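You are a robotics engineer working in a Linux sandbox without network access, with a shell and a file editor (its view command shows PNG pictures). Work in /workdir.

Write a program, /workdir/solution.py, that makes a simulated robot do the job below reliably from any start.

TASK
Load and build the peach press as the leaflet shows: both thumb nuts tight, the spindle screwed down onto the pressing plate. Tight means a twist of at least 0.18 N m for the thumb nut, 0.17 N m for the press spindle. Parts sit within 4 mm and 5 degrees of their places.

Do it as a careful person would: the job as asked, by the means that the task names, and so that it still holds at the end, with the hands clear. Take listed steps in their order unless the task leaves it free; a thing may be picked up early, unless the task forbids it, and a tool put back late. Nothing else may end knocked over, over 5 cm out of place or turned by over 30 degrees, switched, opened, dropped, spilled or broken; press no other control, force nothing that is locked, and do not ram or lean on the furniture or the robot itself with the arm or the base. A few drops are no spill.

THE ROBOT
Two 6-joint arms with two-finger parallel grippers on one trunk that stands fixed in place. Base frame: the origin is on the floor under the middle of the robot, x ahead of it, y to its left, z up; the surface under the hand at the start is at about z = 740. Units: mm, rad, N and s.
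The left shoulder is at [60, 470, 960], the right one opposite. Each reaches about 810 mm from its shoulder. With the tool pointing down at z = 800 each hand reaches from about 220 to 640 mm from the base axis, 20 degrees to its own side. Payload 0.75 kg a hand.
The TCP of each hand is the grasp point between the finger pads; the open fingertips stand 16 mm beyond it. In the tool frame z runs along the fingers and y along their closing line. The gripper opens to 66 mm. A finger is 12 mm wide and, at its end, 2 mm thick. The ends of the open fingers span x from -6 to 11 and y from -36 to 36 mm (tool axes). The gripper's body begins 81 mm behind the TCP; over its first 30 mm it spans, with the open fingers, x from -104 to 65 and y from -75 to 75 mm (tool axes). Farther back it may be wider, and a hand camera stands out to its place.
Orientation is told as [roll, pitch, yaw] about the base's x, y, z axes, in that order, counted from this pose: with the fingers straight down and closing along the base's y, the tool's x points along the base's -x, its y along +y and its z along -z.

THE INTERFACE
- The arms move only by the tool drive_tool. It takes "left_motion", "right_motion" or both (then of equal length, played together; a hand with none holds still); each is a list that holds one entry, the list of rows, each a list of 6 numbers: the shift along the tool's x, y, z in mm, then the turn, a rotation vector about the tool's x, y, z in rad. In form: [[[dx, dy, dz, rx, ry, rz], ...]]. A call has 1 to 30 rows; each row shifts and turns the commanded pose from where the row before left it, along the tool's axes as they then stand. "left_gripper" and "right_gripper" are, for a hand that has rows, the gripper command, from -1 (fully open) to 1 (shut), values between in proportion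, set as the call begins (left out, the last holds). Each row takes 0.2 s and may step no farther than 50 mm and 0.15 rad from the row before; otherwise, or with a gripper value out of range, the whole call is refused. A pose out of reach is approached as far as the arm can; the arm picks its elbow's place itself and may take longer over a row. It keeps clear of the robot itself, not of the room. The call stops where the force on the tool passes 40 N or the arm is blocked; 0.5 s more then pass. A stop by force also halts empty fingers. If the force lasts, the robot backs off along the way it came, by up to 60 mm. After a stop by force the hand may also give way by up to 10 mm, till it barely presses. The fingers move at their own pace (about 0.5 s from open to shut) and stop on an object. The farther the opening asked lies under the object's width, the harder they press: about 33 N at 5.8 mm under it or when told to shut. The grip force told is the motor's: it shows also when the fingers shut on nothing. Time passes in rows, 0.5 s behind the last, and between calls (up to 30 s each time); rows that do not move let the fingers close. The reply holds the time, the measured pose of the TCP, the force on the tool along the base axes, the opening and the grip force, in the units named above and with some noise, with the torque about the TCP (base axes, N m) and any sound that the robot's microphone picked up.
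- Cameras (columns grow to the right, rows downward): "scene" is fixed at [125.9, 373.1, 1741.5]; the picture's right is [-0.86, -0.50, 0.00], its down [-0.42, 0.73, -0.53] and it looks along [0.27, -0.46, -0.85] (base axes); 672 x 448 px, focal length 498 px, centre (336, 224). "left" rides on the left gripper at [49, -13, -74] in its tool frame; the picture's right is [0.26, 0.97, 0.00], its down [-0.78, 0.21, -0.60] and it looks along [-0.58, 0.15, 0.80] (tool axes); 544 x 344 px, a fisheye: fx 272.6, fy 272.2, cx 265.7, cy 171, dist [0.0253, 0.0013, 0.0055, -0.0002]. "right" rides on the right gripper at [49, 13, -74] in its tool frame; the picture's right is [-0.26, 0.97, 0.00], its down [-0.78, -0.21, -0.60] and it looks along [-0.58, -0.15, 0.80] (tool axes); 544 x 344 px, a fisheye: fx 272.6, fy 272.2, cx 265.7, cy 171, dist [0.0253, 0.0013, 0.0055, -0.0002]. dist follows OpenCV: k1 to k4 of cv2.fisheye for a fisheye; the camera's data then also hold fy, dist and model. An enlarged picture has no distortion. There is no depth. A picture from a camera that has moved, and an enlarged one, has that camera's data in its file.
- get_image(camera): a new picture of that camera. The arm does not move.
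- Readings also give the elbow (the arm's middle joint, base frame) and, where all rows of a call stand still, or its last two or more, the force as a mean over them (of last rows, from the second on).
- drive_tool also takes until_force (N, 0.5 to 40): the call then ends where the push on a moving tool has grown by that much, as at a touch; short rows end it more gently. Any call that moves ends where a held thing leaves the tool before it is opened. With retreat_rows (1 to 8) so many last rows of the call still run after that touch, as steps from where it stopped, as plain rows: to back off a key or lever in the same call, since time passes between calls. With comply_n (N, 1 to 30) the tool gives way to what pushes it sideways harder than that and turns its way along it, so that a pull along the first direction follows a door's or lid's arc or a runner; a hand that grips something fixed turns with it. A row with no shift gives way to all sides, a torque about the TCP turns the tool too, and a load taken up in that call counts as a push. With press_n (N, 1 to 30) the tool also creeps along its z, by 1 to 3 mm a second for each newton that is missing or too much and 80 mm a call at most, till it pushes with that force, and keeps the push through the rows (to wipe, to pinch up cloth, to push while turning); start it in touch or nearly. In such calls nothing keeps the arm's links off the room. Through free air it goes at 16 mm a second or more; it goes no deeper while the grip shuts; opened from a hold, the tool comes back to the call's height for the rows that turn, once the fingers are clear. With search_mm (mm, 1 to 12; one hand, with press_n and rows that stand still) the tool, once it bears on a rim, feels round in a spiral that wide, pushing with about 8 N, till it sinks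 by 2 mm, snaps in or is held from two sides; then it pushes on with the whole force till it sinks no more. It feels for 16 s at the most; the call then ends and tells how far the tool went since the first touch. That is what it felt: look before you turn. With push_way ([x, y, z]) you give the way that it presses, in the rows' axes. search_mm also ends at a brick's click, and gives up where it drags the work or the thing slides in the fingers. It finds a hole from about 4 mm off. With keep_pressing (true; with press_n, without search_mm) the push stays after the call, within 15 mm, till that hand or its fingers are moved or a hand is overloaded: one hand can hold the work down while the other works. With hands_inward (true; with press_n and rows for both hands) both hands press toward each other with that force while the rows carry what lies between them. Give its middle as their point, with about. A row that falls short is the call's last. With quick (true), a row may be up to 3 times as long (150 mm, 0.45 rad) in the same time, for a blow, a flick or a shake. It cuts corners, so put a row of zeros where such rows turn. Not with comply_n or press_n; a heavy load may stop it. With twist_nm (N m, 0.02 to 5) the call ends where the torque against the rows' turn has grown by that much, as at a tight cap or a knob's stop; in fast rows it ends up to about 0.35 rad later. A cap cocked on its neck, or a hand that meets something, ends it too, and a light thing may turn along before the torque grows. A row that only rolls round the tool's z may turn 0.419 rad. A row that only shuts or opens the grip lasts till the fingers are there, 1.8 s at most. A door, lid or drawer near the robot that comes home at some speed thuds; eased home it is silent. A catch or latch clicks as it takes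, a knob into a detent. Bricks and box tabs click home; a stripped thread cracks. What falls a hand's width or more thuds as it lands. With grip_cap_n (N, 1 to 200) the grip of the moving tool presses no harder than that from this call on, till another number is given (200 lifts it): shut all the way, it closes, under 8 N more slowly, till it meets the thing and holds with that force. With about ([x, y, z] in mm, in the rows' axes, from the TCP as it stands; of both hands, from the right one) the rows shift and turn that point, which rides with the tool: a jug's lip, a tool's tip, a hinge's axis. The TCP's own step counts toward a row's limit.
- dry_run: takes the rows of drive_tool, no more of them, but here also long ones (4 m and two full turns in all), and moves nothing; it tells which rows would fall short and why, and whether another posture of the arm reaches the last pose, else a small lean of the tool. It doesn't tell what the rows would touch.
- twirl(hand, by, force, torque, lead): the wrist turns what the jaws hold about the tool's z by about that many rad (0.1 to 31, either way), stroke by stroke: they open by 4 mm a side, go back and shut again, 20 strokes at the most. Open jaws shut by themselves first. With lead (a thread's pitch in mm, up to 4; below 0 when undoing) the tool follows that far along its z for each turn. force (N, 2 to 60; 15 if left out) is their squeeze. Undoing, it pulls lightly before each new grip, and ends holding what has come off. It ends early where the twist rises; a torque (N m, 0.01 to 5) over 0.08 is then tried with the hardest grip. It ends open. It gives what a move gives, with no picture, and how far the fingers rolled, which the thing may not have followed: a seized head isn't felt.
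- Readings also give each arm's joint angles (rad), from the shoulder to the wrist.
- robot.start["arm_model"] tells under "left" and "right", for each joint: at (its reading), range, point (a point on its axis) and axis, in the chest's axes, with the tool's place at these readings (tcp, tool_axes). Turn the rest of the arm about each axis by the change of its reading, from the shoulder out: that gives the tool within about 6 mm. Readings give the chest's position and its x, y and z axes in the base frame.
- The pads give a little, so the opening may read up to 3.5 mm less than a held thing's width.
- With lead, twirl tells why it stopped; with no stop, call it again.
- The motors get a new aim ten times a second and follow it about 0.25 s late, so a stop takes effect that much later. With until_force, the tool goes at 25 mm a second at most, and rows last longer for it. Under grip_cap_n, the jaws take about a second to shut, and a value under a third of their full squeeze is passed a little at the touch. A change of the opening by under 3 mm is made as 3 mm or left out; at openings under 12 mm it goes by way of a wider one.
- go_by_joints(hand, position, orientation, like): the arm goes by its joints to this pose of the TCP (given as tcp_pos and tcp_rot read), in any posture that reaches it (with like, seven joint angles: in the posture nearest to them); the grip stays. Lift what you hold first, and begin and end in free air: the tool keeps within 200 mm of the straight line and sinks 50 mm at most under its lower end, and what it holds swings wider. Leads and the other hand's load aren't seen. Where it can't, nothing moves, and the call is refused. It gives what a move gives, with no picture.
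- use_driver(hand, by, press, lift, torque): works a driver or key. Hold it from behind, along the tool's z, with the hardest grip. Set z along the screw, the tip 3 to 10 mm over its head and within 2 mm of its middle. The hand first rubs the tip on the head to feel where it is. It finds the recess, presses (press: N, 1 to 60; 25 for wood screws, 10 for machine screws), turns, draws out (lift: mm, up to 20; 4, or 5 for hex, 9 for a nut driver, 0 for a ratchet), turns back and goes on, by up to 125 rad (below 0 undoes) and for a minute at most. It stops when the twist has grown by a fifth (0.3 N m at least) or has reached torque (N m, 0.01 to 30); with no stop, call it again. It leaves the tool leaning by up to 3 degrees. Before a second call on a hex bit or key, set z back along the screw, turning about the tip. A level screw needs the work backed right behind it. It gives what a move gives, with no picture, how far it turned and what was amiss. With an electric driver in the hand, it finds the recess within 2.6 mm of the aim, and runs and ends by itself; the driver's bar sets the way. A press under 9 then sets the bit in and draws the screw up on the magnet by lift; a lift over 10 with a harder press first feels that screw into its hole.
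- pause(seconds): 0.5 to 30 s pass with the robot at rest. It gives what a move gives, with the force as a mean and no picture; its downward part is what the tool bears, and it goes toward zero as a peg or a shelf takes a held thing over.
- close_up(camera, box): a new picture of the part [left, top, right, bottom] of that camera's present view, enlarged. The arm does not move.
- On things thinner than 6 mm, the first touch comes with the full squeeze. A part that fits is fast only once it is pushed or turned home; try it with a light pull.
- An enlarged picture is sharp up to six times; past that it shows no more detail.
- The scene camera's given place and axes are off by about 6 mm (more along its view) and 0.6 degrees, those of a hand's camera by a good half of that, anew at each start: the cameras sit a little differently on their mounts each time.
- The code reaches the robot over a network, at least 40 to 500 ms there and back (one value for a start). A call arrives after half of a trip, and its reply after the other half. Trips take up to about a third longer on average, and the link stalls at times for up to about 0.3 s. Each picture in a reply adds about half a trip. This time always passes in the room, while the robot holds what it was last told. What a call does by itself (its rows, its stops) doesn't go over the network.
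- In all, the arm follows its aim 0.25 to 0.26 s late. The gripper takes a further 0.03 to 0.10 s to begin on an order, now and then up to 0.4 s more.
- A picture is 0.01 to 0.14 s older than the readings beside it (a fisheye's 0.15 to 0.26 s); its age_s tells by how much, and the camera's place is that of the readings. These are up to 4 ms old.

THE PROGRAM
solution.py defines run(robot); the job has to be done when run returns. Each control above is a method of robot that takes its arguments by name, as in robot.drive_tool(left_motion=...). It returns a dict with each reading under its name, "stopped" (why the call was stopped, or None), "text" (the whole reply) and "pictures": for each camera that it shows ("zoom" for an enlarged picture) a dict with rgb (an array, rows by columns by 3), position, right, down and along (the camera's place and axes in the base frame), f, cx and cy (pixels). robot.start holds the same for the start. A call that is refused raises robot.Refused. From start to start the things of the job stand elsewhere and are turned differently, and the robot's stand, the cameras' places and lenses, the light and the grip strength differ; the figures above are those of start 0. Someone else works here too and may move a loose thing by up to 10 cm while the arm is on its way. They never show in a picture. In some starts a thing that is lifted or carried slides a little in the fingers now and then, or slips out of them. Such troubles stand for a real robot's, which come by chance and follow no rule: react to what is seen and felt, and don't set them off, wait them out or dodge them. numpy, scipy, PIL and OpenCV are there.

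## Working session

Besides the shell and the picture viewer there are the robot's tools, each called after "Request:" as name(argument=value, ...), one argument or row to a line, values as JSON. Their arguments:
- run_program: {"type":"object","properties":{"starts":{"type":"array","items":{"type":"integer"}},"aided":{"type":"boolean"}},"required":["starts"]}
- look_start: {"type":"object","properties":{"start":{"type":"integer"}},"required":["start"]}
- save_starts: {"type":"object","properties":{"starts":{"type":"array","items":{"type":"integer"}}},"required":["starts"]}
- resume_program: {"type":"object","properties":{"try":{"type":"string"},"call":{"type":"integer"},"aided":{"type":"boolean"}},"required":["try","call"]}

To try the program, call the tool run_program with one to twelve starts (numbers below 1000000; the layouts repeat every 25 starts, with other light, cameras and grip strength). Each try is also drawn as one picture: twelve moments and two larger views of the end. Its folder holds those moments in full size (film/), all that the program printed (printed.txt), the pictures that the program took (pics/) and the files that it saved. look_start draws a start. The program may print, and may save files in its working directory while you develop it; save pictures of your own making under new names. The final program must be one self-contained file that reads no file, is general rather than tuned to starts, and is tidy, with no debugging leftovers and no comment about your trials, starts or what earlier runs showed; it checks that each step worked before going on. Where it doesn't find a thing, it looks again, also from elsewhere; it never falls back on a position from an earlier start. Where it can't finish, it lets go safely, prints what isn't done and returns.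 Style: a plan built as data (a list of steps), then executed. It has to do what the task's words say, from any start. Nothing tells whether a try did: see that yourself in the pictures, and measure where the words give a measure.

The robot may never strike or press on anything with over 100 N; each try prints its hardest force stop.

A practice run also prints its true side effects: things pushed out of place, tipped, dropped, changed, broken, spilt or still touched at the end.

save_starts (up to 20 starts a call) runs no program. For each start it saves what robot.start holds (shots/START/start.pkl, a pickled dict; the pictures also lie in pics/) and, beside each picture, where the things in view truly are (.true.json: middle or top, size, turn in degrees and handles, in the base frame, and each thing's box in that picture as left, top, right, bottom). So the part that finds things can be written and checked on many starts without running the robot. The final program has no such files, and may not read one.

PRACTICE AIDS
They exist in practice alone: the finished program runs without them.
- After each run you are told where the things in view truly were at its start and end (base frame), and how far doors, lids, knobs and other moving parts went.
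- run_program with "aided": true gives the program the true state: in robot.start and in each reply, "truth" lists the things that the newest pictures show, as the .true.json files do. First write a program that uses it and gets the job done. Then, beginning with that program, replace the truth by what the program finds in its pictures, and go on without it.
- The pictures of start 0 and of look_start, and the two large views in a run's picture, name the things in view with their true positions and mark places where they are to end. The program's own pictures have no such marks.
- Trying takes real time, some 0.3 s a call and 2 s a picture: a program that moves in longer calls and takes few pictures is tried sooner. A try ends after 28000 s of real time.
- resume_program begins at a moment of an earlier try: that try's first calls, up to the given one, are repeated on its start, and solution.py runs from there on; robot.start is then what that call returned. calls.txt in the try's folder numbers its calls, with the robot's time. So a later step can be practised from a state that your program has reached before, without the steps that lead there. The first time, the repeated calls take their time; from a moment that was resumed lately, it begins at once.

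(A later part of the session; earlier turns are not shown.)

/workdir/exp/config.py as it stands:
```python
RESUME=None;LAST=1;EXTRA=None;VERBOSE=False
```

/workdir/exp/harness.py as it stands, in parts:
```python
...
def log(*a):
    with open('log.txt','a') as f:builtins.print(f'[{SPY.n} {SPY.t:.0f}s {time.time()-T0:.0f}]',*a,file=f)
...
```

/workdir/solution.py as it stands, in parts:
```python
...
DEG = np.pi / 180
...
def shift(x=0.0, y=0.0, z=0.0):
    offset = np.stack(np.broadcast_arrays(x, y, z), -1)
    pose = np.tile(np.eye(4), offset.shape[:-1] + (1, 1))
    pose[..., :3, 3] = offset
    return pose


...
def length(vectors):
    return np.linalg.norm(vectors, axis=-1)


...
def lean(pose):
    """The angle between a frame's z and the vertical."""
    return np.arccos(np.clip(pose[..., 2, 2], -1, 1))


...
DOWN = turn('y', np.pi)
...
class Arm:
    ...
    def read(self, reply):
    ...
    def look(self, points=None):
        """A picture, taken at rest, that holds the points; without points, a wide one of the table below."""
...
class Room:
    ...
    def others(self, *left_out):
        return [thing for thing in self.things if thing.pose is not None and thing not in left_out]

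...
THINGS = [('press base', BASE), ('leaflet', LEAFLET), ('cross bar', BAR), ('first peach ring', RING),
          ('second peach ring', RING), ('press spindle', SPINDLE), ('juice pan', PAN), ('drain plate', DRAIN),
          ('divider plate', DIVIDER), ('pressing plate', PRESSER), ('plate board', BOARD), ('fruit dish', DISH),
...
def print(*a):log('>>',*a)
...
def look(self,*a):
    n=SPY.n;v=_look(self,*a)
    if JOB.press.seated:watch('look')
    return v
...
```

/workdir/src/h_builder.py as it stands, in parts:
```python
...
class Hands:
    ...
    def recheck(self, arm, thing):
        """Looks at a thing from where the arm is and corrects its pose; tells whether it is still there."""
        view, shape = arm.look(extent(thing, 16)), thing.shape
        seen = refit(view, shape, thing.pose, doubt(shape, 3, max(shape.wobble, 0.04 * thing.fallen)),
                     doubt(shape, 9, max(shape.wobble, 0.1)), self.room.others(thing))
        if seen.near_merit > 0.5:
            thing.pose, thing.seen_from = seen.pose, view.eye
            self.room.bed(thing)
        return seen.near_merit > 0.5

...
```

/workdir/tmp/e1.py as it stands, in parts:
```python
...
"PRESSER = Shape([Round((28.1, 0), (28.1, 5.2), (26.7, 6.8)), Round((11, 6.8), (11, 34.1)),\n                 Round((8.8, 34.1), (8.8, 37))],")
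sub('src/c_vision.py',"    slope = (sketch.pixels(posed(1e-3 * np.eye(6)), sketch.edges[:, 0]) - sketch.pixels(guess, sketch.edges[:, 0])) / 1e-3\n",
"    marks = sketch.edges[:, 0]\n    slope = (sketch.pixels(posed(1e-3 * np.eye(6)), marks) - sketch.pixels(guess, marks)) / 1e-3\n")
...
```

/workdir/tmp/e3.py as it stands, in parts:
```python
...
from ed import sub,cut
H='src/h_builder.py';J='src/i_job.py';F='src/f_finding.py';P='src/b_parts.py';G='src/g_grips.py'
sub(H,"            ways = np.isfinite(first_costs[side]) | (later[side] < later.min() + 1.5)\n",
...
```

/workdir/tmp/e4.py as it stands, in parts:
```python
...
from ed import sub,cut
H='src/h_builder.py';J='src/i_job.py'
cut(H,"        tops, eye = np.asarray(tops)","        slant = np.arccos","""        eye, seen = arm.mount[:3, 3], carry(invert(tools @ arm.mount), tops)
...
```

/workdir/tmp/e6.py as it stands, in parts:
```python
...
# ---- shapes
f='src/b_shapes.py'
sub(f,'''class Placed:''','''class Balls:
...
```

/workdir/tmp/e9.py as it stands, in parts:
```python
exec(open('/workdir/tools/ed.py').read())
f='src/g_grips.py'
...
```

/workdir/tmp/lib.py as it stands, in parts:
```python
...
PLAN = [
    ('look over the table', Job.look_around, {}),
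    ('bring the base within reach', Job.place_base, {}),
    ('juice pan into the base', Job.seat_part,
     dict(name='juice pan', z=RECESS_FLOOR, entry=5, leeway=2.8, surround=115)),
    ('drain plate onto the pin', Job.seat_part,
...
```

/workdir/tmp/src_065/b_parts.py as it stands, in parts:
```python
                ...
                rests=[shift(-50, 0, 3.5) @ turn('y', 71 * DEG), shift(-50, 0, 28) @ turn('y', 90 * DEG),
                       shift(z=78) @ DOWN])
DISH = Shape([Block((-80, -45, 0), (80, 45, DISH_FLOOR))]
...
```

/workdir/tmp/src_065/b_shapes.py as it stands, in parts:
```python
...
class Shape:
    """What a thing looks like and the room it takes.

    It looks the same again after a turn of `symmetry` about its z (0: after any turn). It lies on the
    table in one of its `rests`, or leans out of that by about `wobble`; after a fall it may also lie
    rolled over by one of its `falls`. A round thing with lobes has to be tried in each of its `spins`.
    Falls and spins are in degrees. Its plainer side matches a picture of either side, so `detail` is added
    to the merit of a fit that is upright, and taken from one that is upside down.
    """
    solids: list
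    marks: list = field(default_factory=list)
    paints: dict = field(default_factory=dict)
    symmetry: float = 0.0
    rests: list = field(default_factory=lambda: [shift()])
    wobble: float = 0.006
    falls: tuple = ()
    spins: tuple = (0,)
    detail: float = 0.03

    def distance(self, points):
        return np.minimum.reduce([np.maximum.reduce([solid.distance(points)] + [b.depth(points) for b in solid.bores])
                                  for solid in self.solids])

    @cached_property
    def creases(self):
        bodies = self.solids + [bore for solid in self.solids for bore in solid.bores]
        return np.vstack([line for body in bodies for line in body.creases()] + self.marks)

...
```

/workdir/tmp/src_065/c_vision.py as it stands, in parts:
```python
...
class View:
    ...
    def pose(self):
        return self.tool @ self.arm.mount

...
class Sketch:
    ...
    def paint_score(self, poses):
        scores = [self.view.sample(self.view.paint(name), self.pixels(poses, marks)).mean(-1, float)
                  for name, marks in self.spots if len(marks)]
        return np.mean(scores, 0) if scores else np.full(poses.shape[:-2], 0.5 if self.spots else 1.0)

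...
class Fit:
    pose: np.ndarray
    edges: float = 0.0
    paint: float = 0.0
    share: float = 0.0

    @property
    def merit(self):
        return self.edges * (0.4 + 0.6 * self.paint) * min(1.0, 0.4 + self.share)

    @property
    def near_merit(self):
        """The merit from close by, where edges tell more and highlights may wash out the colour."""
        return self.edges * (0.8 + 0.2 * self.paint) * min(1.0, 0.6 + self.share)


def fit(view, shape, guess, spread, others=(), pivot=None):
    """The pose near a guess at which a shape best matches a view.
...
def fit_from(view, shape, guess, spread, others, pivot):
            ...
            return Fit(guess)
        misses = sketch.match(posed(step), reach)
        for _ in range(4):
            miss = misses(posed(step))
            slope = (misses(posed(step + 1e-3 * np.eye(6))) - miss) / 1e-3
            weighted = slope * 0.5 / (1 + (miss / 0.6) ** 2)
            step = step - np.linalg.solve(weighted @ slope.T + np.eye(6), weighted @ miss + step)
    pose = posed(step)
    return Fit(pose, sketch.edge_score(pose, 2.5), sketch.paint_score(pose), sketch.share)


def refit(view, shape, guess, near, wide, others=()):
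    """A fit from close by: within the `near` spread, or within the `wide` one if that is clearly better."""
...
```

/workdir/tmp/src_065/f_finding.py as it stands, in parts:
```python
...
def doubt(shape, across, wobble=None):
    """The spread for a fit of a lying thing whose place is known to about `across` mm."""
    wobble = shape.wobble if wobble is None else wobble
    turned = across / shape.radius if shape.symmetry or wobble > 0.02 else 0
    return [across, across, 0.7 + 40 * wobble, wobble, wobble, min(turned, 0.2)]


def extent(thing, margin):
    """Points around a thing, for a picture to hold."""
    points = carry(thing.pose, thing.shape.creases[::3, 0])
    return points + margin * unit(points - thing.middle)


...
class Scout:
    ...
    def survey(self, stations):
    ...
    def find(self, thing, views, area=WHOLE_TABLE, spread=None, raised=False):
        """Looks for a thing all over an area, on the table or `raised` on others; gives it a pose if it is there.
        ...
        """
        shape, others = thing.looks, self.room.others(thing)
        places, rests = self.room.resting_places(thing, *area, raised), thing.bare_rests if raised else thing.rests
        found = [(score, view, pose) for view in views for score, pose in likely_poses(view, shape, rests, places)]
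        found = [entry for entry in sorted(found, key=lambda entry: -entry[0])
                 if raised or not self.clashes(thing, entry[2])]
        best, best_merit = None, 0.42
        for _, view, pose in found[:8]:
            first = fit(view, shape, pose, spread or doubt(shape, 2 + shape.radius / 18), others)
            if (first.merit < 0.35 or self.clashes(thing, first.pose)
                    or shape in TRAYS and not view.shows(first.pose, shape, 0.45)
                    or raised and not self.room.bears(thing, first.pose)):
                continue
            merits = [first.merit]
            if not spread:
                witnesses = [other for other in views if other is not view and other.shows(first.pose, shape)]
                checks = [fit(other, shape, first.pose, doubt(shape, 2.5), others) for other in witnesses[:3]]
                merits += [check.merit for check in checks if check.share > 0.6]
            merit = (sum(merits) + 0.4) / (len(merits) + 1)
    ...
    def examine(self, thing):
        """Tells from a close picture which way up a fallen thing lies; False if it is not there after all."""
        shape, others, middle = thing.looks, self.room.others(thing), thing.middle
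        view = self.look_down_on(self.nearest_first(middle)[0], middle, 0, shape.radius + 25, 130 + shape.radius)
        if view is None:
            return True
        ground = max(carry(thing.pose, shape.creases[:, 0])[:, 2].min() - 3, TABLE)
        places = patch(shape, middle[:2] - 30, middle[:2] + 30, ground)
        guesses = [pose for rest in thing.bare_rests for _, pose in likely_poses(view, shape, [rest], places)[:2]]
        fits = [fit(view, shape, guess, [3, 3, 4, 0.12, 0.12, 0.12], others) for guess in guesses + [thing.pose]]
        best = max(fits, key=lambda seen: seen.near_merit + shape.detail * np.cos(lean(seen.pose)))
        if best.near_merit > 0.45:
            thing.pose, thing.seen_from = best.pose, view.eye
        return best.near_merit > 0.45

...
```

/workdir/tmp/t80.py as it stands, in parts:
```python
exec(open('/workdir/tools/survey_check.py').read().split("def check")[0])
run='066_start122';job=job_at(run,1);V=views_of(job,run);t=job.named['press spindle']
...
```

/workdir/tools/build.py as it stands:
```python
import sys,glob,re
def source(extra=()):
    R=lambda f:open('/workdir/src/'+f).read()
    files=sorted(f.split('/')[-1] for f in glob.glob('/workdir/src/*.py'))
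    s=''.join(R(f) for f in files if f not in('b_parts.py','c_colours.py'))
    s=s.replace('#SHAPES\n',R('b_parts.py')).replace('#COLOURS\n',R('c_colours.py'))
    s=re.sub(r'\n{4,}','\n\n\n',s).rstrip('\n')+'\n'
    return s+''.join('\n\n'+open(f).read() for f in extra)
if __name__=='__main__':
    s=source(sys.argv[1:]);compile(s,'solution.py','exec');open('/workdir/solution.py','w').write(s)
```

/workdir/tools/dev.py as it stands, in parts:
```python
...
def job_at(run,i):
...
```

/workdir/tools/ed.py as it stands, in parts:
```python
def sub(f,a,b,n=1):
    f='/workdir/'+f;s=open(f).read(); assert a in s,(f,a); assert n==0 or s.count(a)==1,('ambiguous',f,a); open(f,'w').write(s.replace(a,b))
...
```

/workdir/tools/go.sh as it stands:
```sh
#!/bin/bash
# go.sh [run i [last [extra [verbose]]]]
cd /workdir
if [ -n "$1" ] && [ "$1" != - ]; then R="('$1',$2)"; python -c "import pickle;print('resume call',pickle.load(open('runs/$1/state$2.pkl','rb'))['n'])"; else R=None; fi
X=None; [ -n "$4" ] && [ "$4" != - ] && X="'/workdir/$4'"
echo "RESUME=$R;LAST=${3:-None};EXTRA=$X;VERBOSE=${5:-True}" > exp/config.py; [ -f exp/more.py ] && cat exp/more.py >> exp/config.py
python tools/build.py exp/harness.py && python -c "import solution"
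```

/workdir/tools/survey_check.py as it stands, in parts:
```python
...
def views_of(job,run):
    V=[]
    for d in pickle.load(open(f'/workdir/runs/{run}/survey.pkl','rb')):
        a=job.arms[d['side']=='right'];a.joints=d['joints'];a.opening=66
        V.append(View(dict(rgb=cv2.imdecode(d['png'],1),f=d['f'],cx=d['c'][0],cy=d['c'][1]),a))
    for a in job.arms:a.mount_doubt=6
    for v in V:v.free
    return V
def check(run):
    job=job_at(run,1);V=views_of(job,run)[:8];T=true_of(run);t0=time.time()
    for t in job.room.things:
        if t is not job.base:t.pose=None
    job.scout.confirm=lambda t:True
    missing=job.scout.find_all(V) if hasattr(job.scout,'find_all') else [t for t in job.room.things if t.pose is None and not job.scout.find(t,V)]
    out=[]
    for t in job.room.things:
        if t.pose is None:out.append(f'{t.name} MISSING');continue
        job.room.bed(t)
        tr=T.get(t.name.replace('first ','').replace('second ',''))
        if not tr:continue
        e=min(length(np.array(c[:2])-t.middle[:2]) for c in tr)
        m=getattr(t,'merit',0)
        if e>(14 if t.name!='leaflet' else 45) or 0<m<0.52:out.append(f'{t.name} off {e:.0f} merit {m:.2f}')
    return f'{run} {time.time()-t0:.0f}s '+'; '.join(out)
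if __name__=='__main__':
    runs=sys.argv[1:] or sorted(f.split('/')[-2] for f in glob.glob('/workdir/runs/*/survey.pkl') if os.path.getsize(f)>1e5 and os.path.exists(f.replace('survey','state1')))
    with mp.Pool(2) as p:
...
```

```bash
cd /workdir && cat > tmp/e90.py <<'E'
exec(open('/workdir/tools/ed.py').read())
sub('src/b_shapes.py',"""    to the merit of a fit that is upright, and taken from one that is upside down.
""","""    to the merit of a fit that is upright, and taken from one that is upside down. A `head` is the height
    of a knob that looks the same from both sides.
""")
sub('src/b_shapes.py',"""    detail: float = 0.03
""","""    detail: float = 0.03
    head: float = 0.0
""")
sub('src/b_parts.py',"""                       shift(z=78) @ DOWN])""","""                       shift(z=78) @ DOWN], head=69.5)""")
sub('src/c_vision.py',"""    share: float = 0.0

    @property
    def merit(self):""","""    share: float = 0.0
    count: int = 0

    @property
    def evidence(self):
        \"\"\"How many more of its edge points match than would by chance.\"\"\"
        return (self.edges - 0.45) * self.count

    @property
    def merit(self):""")
sub('src/c_vision.py',"""sketch.paint_score(pose), sketch.share)
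""","""sketch.paint_score(pose), sketch.share, len(sketch.edges))


def right_way_round(view, shape, seen, others):
    \"\"\"A fit, or the one that is end for end about the shape's head if that clearly explains more.\"\"\"
    if not shape.head:
        return seen
    head = seen.pose @ shift(z=shape.head)
    turned = fit(view, shape, head @ DOWN @ shift(z=-shape.head), [2] * 3 + [0.1] * 3, others, shift(*head[:3, 3]))
    return turned if turned.evidence > max(seen.evidence, 0) + 5 else seen
""")
sub('src/f_finding.py',"""shape.radius / 18), others)
""","""shape.radius / 18), others)
            first = right_way_round(view, shape, first, others)
""")
sub('src/f_finding.py',"""np.cos(lean(seen.pose)))
""","""np.cos(lean(seen.pose)))
        best = right_way_round(view, shape, best, others)
""")
sub('src/h_builder.py',"""        view, shape = arm.look(extent(thing, 16)), thing.shape
        seen = refit(view, shape, thing.pose, doubt(shape, 3, max(shape.wobble, 0.04 * thing.fallen)),
                     doubt(shape, 9, max(shape.wobble, 0.1)), self.room.others(thing))
""","""        view, shape, others = arm.look(extent(thing, 16)), thing.shape, self.room.others(thing)
        seen = refit(view, shape, thing.pose, doubt(shape, 3, max(shape.wobble, 0.04 * thing.fallen)),
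                     doubt(shape, 9, max(shape.wobble, 0.1)), others)
        seen = right_way_round(view, shape, seen, others)
""")
E
python tmp/e90.py && python tools/build.py && awk 'length>120' solution.py | wc -l; ls runs/*/survey.pkl | wc -l; nproc
cat > tmp/t83.py <<'E'
# spindle finding on recorded surveys: axis against the axis that the run grasped
import sys
sys.argv=sys.argv[:1]
exec(open('/workdir/tools/survey_check.py').read().split("def check")[0])
def one(run):
    job=job_at(run,1);V=views_of(job,run)[:8];t=job.named['press spindle'];old=t.pose;out=[]
    keep=lib.right_way_round;flips=[]
    def spy(v,s,seen,o):
        r=keep(v,s,seen,o)
        if r is not seen:flips.append('%.0f>%.0f'%(seen.evidence,r.evidence))
        return r
    for f in (lambda v,s,seen,o:seen,spy):
        lib.right_way_round=f;t.pose=None;ok=job.scout.find(t,V)
        out.append('%3.0f deg %3.0f mm m%.2f z%.2f'%(np.arccos(np.clip(t.pose[:3,2]@old[:3,2],-1,1))/DEG,length(t.pose[:3,3]-old[:3,3]),t.merit,t.pose[2,2]) if ok else 'missing')
    lib.right_way_round=keep
    return run+' '+' | '.join(out)+' '+' '.join(flips)
runs=sorted(f.split('/')[-2] for f in glob.glob('/workdir/runs/*/survey.pkl') if os.path.getsize(f)>1e5 and os.path.exists(f.replace('survey','state1')))
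def safe(r):
    try:return one(r)
    except Exception as e:return r+' ERR '+repr(e)[:60]
with mp.Pool(2) as p:
    for r in p.imap(safe,runs[::-1][:70]):print(r,flush=True)
E
timeout 570 python tmp/t83.py
```

```text
0
124
2
066_start122   1 deg  11 mm m0.60 z0.32 |   1 deg   2 mm m0.60 z0.31 21>62
064_start81   0 deg   1 mm m0.62 z0.32 |   0 deg   1 mm m0.62 z0.32 0>55
064_start75   1 deg   2 mm m0.58 z0.31 |   1 deg   2 mm m0.58 z0.31 42>55
064_start22   1 deg   2 mm m0.54 z0.31 |   1 deg   3 mm m0.56 z0.31 22>53
064_start112   0 deg   1 mm m0.54 z0.32 |   0 deg   1 mm m0.54 z0.32 
064_start110   0 deg   0 mm m0.64 z0.23 |   0 deg   0 mm m0.64 z0.23 
064_start101   3 deg   3 mm m0.63 z0.27 |   4 deg   3 mm m0.63 z0.26 30>59
063_start22   1 deg   3 mm m0.56 z0.31 |   1 deg   3 mm m0.56 z0.31 37>48
063_start110   7 deg  17 mm m0.65 z0.21 |   7 deg  17 mm m0.65 z0.21 
063_start101   1 deg   0 mm m0.61 z0.34 |   1 deg   0 mm m0.61 z0.34 
061_start93   1 deg   1 mm m0.54 z0.31 |   2 deg   8 mm m0.54 z0.36 0>28 9>40
061_start90   0 deg   3 mm m0.61 z0.33 |   0 deg   3 mm m0.61 z0.33 
061_start81   0 deg   1 mm m0.61 z0.32 |   0 deg   1 mm m0.61 z0.32 22>54
061_start79   1 deg   3 mm m0.50 z0.33 |   1 deg   3 mm m0.50 z0.33 10>22
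061_start77  13 deg   9 mm m0.58 z0.33 |  13 deg   9 mm m0.58 z0.33 -7>6
061_start75   1 deg   2 mm m0.58 z0.34 |   1 deg   2 mm m0.58 z0.34 14>19 38>47 -15>26 -9>11
061_start112   1 deg   1 mm m0.53 z0.35 |   1 deg   1 mm m0.53 z0.35 -14>5
061_start107   0 deg   0 mm m0.60 z0.31 |   0 deg   0 mm m0.60 z0.31 24>30 12>25
060_start92   3 deg  12 mm m0.46 z0.30 |   3 deg  12 mm m0.46 z0.30 -14>12 -3>9
060_start90   3 deg   2 mm m0.60 z0.28 |   3 deg   2 mm m0.60 z0.28 
060_start87   1 deg   2 mm m0.55 z0.31 |   1 deg   2 mm m0.55 z0.31 3>21
060_start86   4 deg   5 mm m0.52 z0.35 |   4 deg   5 mm m0.52 z0.35 
060_start82   0 deg   0 mm m0.62 z0.31 |   0 deg   0 mm m0.62 z0.31 
060_start80   0 deg   7 mm m0.50 z0.32 |   0 deg   7 mm m0.50 z0.32 -1>10
060_start78   0 deg   1 mm m0.64 z0.33 |   0 deg   1 mm m0.64 z0.33 -5>36
060_start58   1 deg   3 mm m0.58 z0.32 |   1 deg   3 mm m0.58 z0.32 
056_start69   3 deg   3 mm m0.67 z0.29 |   3 deg   3 mm m0.67 z0.29 
056_start66   1 deg   2 mm m0.67 z0.31 |   1 deg   2 mm m0.67 z0.31 
056_start64   1 deg   1 mm m0.60 z0.01 |   1 deg   1 mm m0.60 z0.01 16>51
056_start63   1 deg   2 mm m0.55 z0.31 |   1 deg   2 mm m0.55 z0.31 
056_start60   0 deg   0 mm m0.64 z0.24 |   0 deg   0 mm m0.64 z0.24 
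056_start59   2 deg   1 mm m0.60 z0.29 |   2 deg   1 mm m0.60 z0.29 
056_start58   1 deg   2 mm m0.57 z0.31 |   1 deg   2 mm m0.57 z0.31 
056_start51   3 deg   3 mm m0.62 z0.27 |   3 deg   3 mm m0.62 z0.27 30>61 20>51
054_start52  13 deg  14 mm m0.57 z0.52 |   0 deg   3 mm m0.56 z0.32 19>31
054_start43   0 deg   1 mm m0.56 z0.32 |   0 deg   1 mm m0.56 z0.32 -8>29
054_start32   0 deg   0 mm m0.60 z0.31 |   0 deg   0 mm m0.60 z0.31 
054_start31   1 deg   2 mm m0.61 z0.32 |   1 deg   3 mm m0.61 z0.32 3>55 32>65
054_start30   2 deg  13 mm m0.55 z0.30 |   2 deg  13 mm m0.55 z0.30 
054_start29   1 deg   4 mm m0.49 z0.34 |   1 deg   4 mm m0.49 z0.34 
054_start28   6 deg   8 mm m0.57 z0.32 |   6 deg   8 mm m0.57 z0.32 -7>12
054_start25   0 deg  15 mm m0.55 z0.32 |   0 deg  15 mm m0.55 z0.32 26>36 -8>9
053_start37   1 deg   6 mm m0.54 z0.31 |   1 deg   6 mm m0.54 z0.31 4>17 7>16
053_start34   0 deg   1 mm m0.62 z0.32 |   0 deg   1 mm m0.62 z0.32 6>24 30>49 -16>10
053_start27  10 deg   6 mm m0.57 z0.48 |  10 deg   6 mm m0.57 z0.48 
052_start37   1 deg   2 mm m0.53 z0.31 |   1 deg   2 mm m0.53 z0.31 -4>5
052_start34   0 deg   2 mm m0.63 z0.32 |   0 deg   2 mm m0.63 z0.32 -1>18
052_start27   1 deg   3 mm m0.57 z0.51 |   1 deg   3 mm m0.57 z0.51 5>20
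051_start8   0 deg   2 mm m0.60 z0.32 |   0 deg   2 mm m0.60 z0.32 3>21
051_start19   9 deg  10 mm m0.64 z0.36 |   9 deg  10 mm m0.64 z0.36 -6>8
051_start18   0 deg   1 mm m0.57 z0.32 |   0 deg   1 mm m0.57 z0.32 -2>26 -29>9
051_start17   2 deg   5 mm m0.47 z0.32 |   2 deg   5 mm m0.47 z0.32 
051_start15   1 deg   2 mm m0.63 z0.31 |   1 deg   2 mm m0.63 z0.31 
051_start12   0 deg   2 mm m0.56 z0.32 |   0 deg   2 mm m0.56 z0.32 
051_start11   4 deg   6 mm m0.53 z0.35 |   4 deg   6 mm m0.53 z0.35 
051_start1   0 deg   7 mm m0.59 z0.33 |   0 deg   7 mm m0.59 z0.33 
049_start19   5 deg   8 mm m0.64 z0.40 |   5 deg   8 mm m0.64 z0.40 13>25
049_start17   3 deg   4 mm m0.48 z0.32 |   3 deg   4 mm m0.48 z0.32 -1>6
049_start16   1 deg   3 mm m0.68 z0.31 |   1 deg   3 mm m0.68 z0.31 
```

```bash
cd /workdir && sed -n 120,150p exp/harness.py; ls exp; ls runs/063_start22/*.pkl; cat tools/sum.sh
```

```text
        log('== end')
        if EXTRA:exec(open(EXTRA).read(),dict(globals(),job=job,robot=SPY))
    except Exception as e:pickle.dump(state(job,-1),open('state99.pkl','wb'));log(''.join(l+'\n' for l in traceback.format_exc().split('\n') if 'File' in l or l[:1]!=' ')[-600:]);builtins.print('FAILED',i,repr(e)[:150])
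    pickle.dump(FITS,open('fits.pkl','wb'));pickle.dump(VIEWS,open('survey.pkl','wb'))
config.py
e1.py
e10.py
e2.py
e3.py
e4.py
e5.py
e6.py
e7.py
e8.py
e9.py
fixring.py
harness.py
lib0.py
more.py
slab.py
tumble.py
x1.py
x2.py
x3.py
x4.py
x5.py
x_tight.py
runs/063_start22/fits.pkl
runs/063_start22/state1.pkl
runs/063_start22/state10.pkl
runs/063_start22/state11.pkl
runs/063_start22/state12.pkl
runs/063_start22/state13.pkl
runs/063_start22/state14.pkl
runs/063_start22/state15.pkl
runs/063_start22/state2.pkl
runs/063_start22/state3.pkl
runs/063_start22/state4.pkl
runs/063_start22/state5.pkl
runs/063_start22/state6.pkl
runs/063_start22/state7.pkl
runs/063_start22/state8.pkl
runs/063_start22/state9.pkl
runs/063_start22/survey.pkl
#!/bin/bash
# sum.sh RUNPREFIX : prints, stops, tighten per start
cd /workdir
for d in runs/$1_*; do echo "== $d $(tail -1 $d/log.txt | cut -c1-100)"; grep -v "torque grew" $d/log.txt | grep ">>\|!!" | sed 's/ [0-9]*s [0-9]*\]/]/; s/>> //; s/drive_tool//; s/; the commanded pose is now the measured one//; s/thumb nut/nut/g' | cut -c1-${2:-110} | tr '\n' ' '; echo; done
```

```bash
cd /workdir && cat > exp/x6.py <<'E'
t=job.named['press spindle'];log('was',t.pose[:3,2],t.middle)
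t.pose=t.pose@shift(z=139)@DOWN
for i in (13,14):
    title,action,details=PLAN[i];log('==',i,title);action(job,**details)
log('== end2')
E
tools/go.sh 063_start22 13 13 exp/x6.py False
```

```text
resume call 973
```

Request:
resume_program(
  try="063_start22",
  call=973,
)

```text
start 22: the program ran to its end; ended at 1840 s after 172 calls; force stops 0; side effects: none; picture: runs/067_start22/film.png
truly, at the start (base frame, mm): press base middle [468.0, -114.0, 811.0], turned 160.0 degrees; juice pan middle [305.0, 152.0, 753.0], turned -95.0 degrees; drain plate middle [505.0, 232.0, 764.0], turned -109.0 degrees; press sleeve middle [326.0, 309.0, 773.0], turned 100.0 degrees; peach ring middle [331.0, -331.0, 752.0], turned -69.0 degrees; divider plate middle [533.0, 312.0, 762.0], turned -109.0 degrees; peach ring middle [358.0, -403.0, 752.0], turned -69.0 degrees; pressing plate middle [477.0, 152.0, 779.0], turned -109.0 degrees; cross bar middle [622.0, -353.0, 753.0], turned 172.0 degrees; thumb nut middle [311.0, 20.0, 748.0], turned -46.0 degrees; thumb nut middle [273.0, -107.0, 748.0], turned -168.0 degrees; press spindle middle [474.0, -524.0, 756.0], turned 66.0 degrees; fruit dish middle [345.0, -367.0, 744.0], turned -69.0 degrees; spindle rest middle [651.0, -399.0, 760.0], turned -108.0 degrees; plate board middle [505.0, 232.0, 750.0], turned -109.0 degrees
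truly, at the end (base frame, mm): press base middle [361.0, -110.0, 811.0], turned 171.0 degrees; juice pan middle [361.0, -111.0, 765.0], turned 110.0 degrees; drain plate middle [360.0, -111.0, 760.0], turned 16.0 degrees; press sleeve middle [359.0, -110.0, 789.0], turned -157.0 degrees; peach ring middle [360.0, -114.0, 793.0], turned -113.0 degrees; peach ring middle [359.0, -112.0, 772.0], turned -19.0 degrees; pressing plate middle [360.0, -110.0, 820.0], turned 118.0 degrees; cross bar middle [361.0, -110.0, 863.0], turned 171.0 degrees; thumb nut middle [438.0, -123.0, 879.0], turned -72.0 degrees; thumb nut middle [284.0, -97.0, 879.0], turned -58.0 degrees; press spindle middle [361.0, -110.0, 879.0], turned 158.0 degrees; fruit dish middle [344.0, -367.0, 744.0], turned -69.0 degrees; spindle rest middle [651.0, -399.0, 760.0], turned -108.0 degrees; plate board middle [505.0, 232.0, 750.0], turned -109.0 degrees
```

```bash
cd /workdir && cut -c1-170 runs/067_start22/log.txt | head -50
```

```text
[973 0s 1824] == end
[973 0s 1824] was [-0.4 -0.9  0.3] [ 474.4 -525.8  756.2]
[973 0s 1824] == 13 spindle down onto the pressing plate, tight
[979 1556s 1835]   recheck SPINDLE e0.62 p0.84 s1.00 moved [-0.6 -0.4  0.3] [-0.7  0.  29.9] 
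[979 1556s 1836]   recheck SPINDLE e0.62 p0.85 s1.00 moved [-0.6 -0.4  0.3] [-0.8  0.  29.8] 
[979 1556s 1837]   right_way_round SPINDLE e0.75 p0.79 s0.73 moved [0.  0.1 0. ] [ 0.1  0.  -0. ] 
[985 1571s 1848]   recheck SPINDLE e0.70 p1.00 s1.00 moved [0.5 0.  0.4] [ 0.1  0.1 59.9] 
[985 1571s 1848]   right_way_round SPINDLE e0.57 p1.00 s0.73 moved [ 0.2 -0.2  0. ] [-0.2 -0.1 59.8] 
[992 1583s 1856]   grip right 48.4 33.2 tilt 11 q [-0.28, 0.52, 1.88, 0.28, 0.74, -1.62]
[997 1593s 1866]   measure_load SPINDLE e0.72 p1.00 s0.69 moved [-0.2 -0.3 -0.6] [0.  0.1 0.1] 
[997 1593s 1867]   measure_load SPINDLE e0.72 p1.00 s0.69 moved [-0.2 -0.3 -0.6] [0.  0.1 0.1] 
[999 1596s 1871]   measure PRESS e0.69 p0.50 s0.51 moved [ 1.   0.7 -0.6] [ 0.1 -0.5 -0.2] 
[1010 1608s 1896]   measure_load SPINDLE e0.71 p1.00 s0.69 moved [-0.2  0.4 -1.1] [-0.3 -0.4 -2.5] 
[1010 1608s 1897]   measure_load SPINDLE e0.71 p1.00 s0.70 moved [-0.   0.6 -1.1] [-0.5 -0.4 57. ] 
[1015 1617s 1911]   measure PRESS e0.72 p0.44 s0.68 moved [-0.7  0.1 -0.6] [ 0.  -0.1  0.1] 
[1015 1617s 1913]   is_seated SPINDLE e0.82 p1.00 s0.93 moved [ 0.9 -0.9 -0. ] [-0.5  0.  59.3] 
[1020 1627s 1919]   measure PRESS e0.75 p0.80 s0.58 moved [ 0.4 -0.6 -1.3] [ 0.  -0.4 -0.1] 
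[1020 1627s 1920]   measure SPINDLE e0.81 p0.96 s1.00 moved [0.7 0.5 1. ] [-0.2 -0.2 59.7] 
[1031 1643s 1938]   grip right 48.7 15.0 tilt 1 q [0.88, 0.43, 1.43, -0.01, 1.27, -2.8]
[1034 1650s 1966]   stroke False left 9.5 [3.2 4.5 2.2]
[1037 1656s 1971]   measure SPINDLE e0.68 p0.97 s0.85 moved [-0.1 -0.2  0.3] [-0.4  0.1 38.9] 
[1041 1664s 1983]   grip right 48.7 15.4 tilt 1 q [0.87, 0.43, 1.43, -0.0, 1.27, -2.81]
[1044 1670s 2010]   stroke False left 8.3 [-0.8  0.6  0.8]
[1047 1675s 2015]   measure SPINDLE e0.68 p0.96 s0.84 moved [ 0.3  0.6 -0.1] [-0.1  0.1 40.7] 
[1051 1683s 2028]   grip right 49.0 14.8 tilt 1 q [0.87, 0.44, 1.43, 0.0, 1.27, -2.8]
[1054 1692s 2067]   stroke False left 6.7 [3.5 4.  0.7]
[1057 1698s 2072]   measure SPINDLE e0.73 p0.89 s0.85 moved [-0.2 -0.3 -0. ] [ -0.4   0.1 -18.4] 
[1060 1704s 2082]   grip right 49.0 15.5 tilt 1 q [0.87, 0.44, 1.43, 0.01, 1.27, -2.81]
[1063 1712s 2109]   stroke False left 5.2 [3.4 5.1 1.3]
[1066 1716s 2114]   measure SPINDLE e0.72 p0.98 s0.83 moved [-0.3  0.  -0. ] [-0.1  0.4 39.6] 
[1072 1726s 2124]   grip right 49.0 14.1 tilt 1 q [0.87, 0.44, 1.43, 0.0, 1.27, -2.8]
[1075 1733s 2143]   stroke False left 3.6 [1.8 2.2 0.7]
[1078 1738s 2147]   measure SPINDLE e0.67 p0.91 s0.84 moved [ 0.3 -0.3 -0.1] [ 0.   0.3 39. ] 
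[1084 1748s 2160]   grip right 48.7 14.8 tilt 0 q [0.87, 0.44, 1.43, -0.0, 1.27, -2.8]
[1087 1754s 2185]   stroke False left 2.1 [0.4 0.7 2.4]
[1090 1760s 2189]   measure SPINDLE e0.71 p0.99 s0.84 moved [-0.  -0.1  0. ] [ 0.1  0.4 40. ] 
[1096 1769s 2201]   grip right 48.7 15.0 tilt 1 q [0.87, 0.44, 1.44, 0.0, 1.25, -2.8]
[1098 1780s 2245] !! drive_tool ['stopped in row 30 (right hand): the torque grew by the amount asked; the commanded pose is now the measured one']
[1099 1782s 2249]   stroke True left 1.0 [0.9 0.1 1. ]
[1102 1784s 2252]   measure SPINDLE e0.80 p1.00 s0.91 moved [ 0.3  0.3 -0.1] [ 0.2  0.  17.4] 
[1105 1790s 2257]   measure SPINDLE e0.69 p0.94 s0.91 moved [-0.3 -0.2  0.1] [ 0.2  0.1 59.2] 
[1115 1802s 2269]   grip right 48.4 32.8 tilt 0 q [0.88, 0.44, 1.45, -0.01, 1.25, -2.67]
[1139 1827s 2359]   tighten 0.34 30 left 1.0 7/0 2/2 5/2 5/3 23/4 27/7 27/8 24/9 25/12 28/13 30/14 31/15 32/17 30/18 32/19 30/20 29/21 36/23 34/24 36/25 33/26 37/28 38/29
[1142 1832s 2362] >> press spindle: tight at 0.34 N m
[1142 1832s 2362] == 14 hands clear
[1145 1840s 2366] == end2
```

```bash
cd /workdir && python tools/build.py && rm -rf tmp/src_068 && cp -r src tmp/src_068 && cp solution.py tmp/solution_068.py && python -c "import solution" && grep -c harness solution.py
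```

```text
0
```

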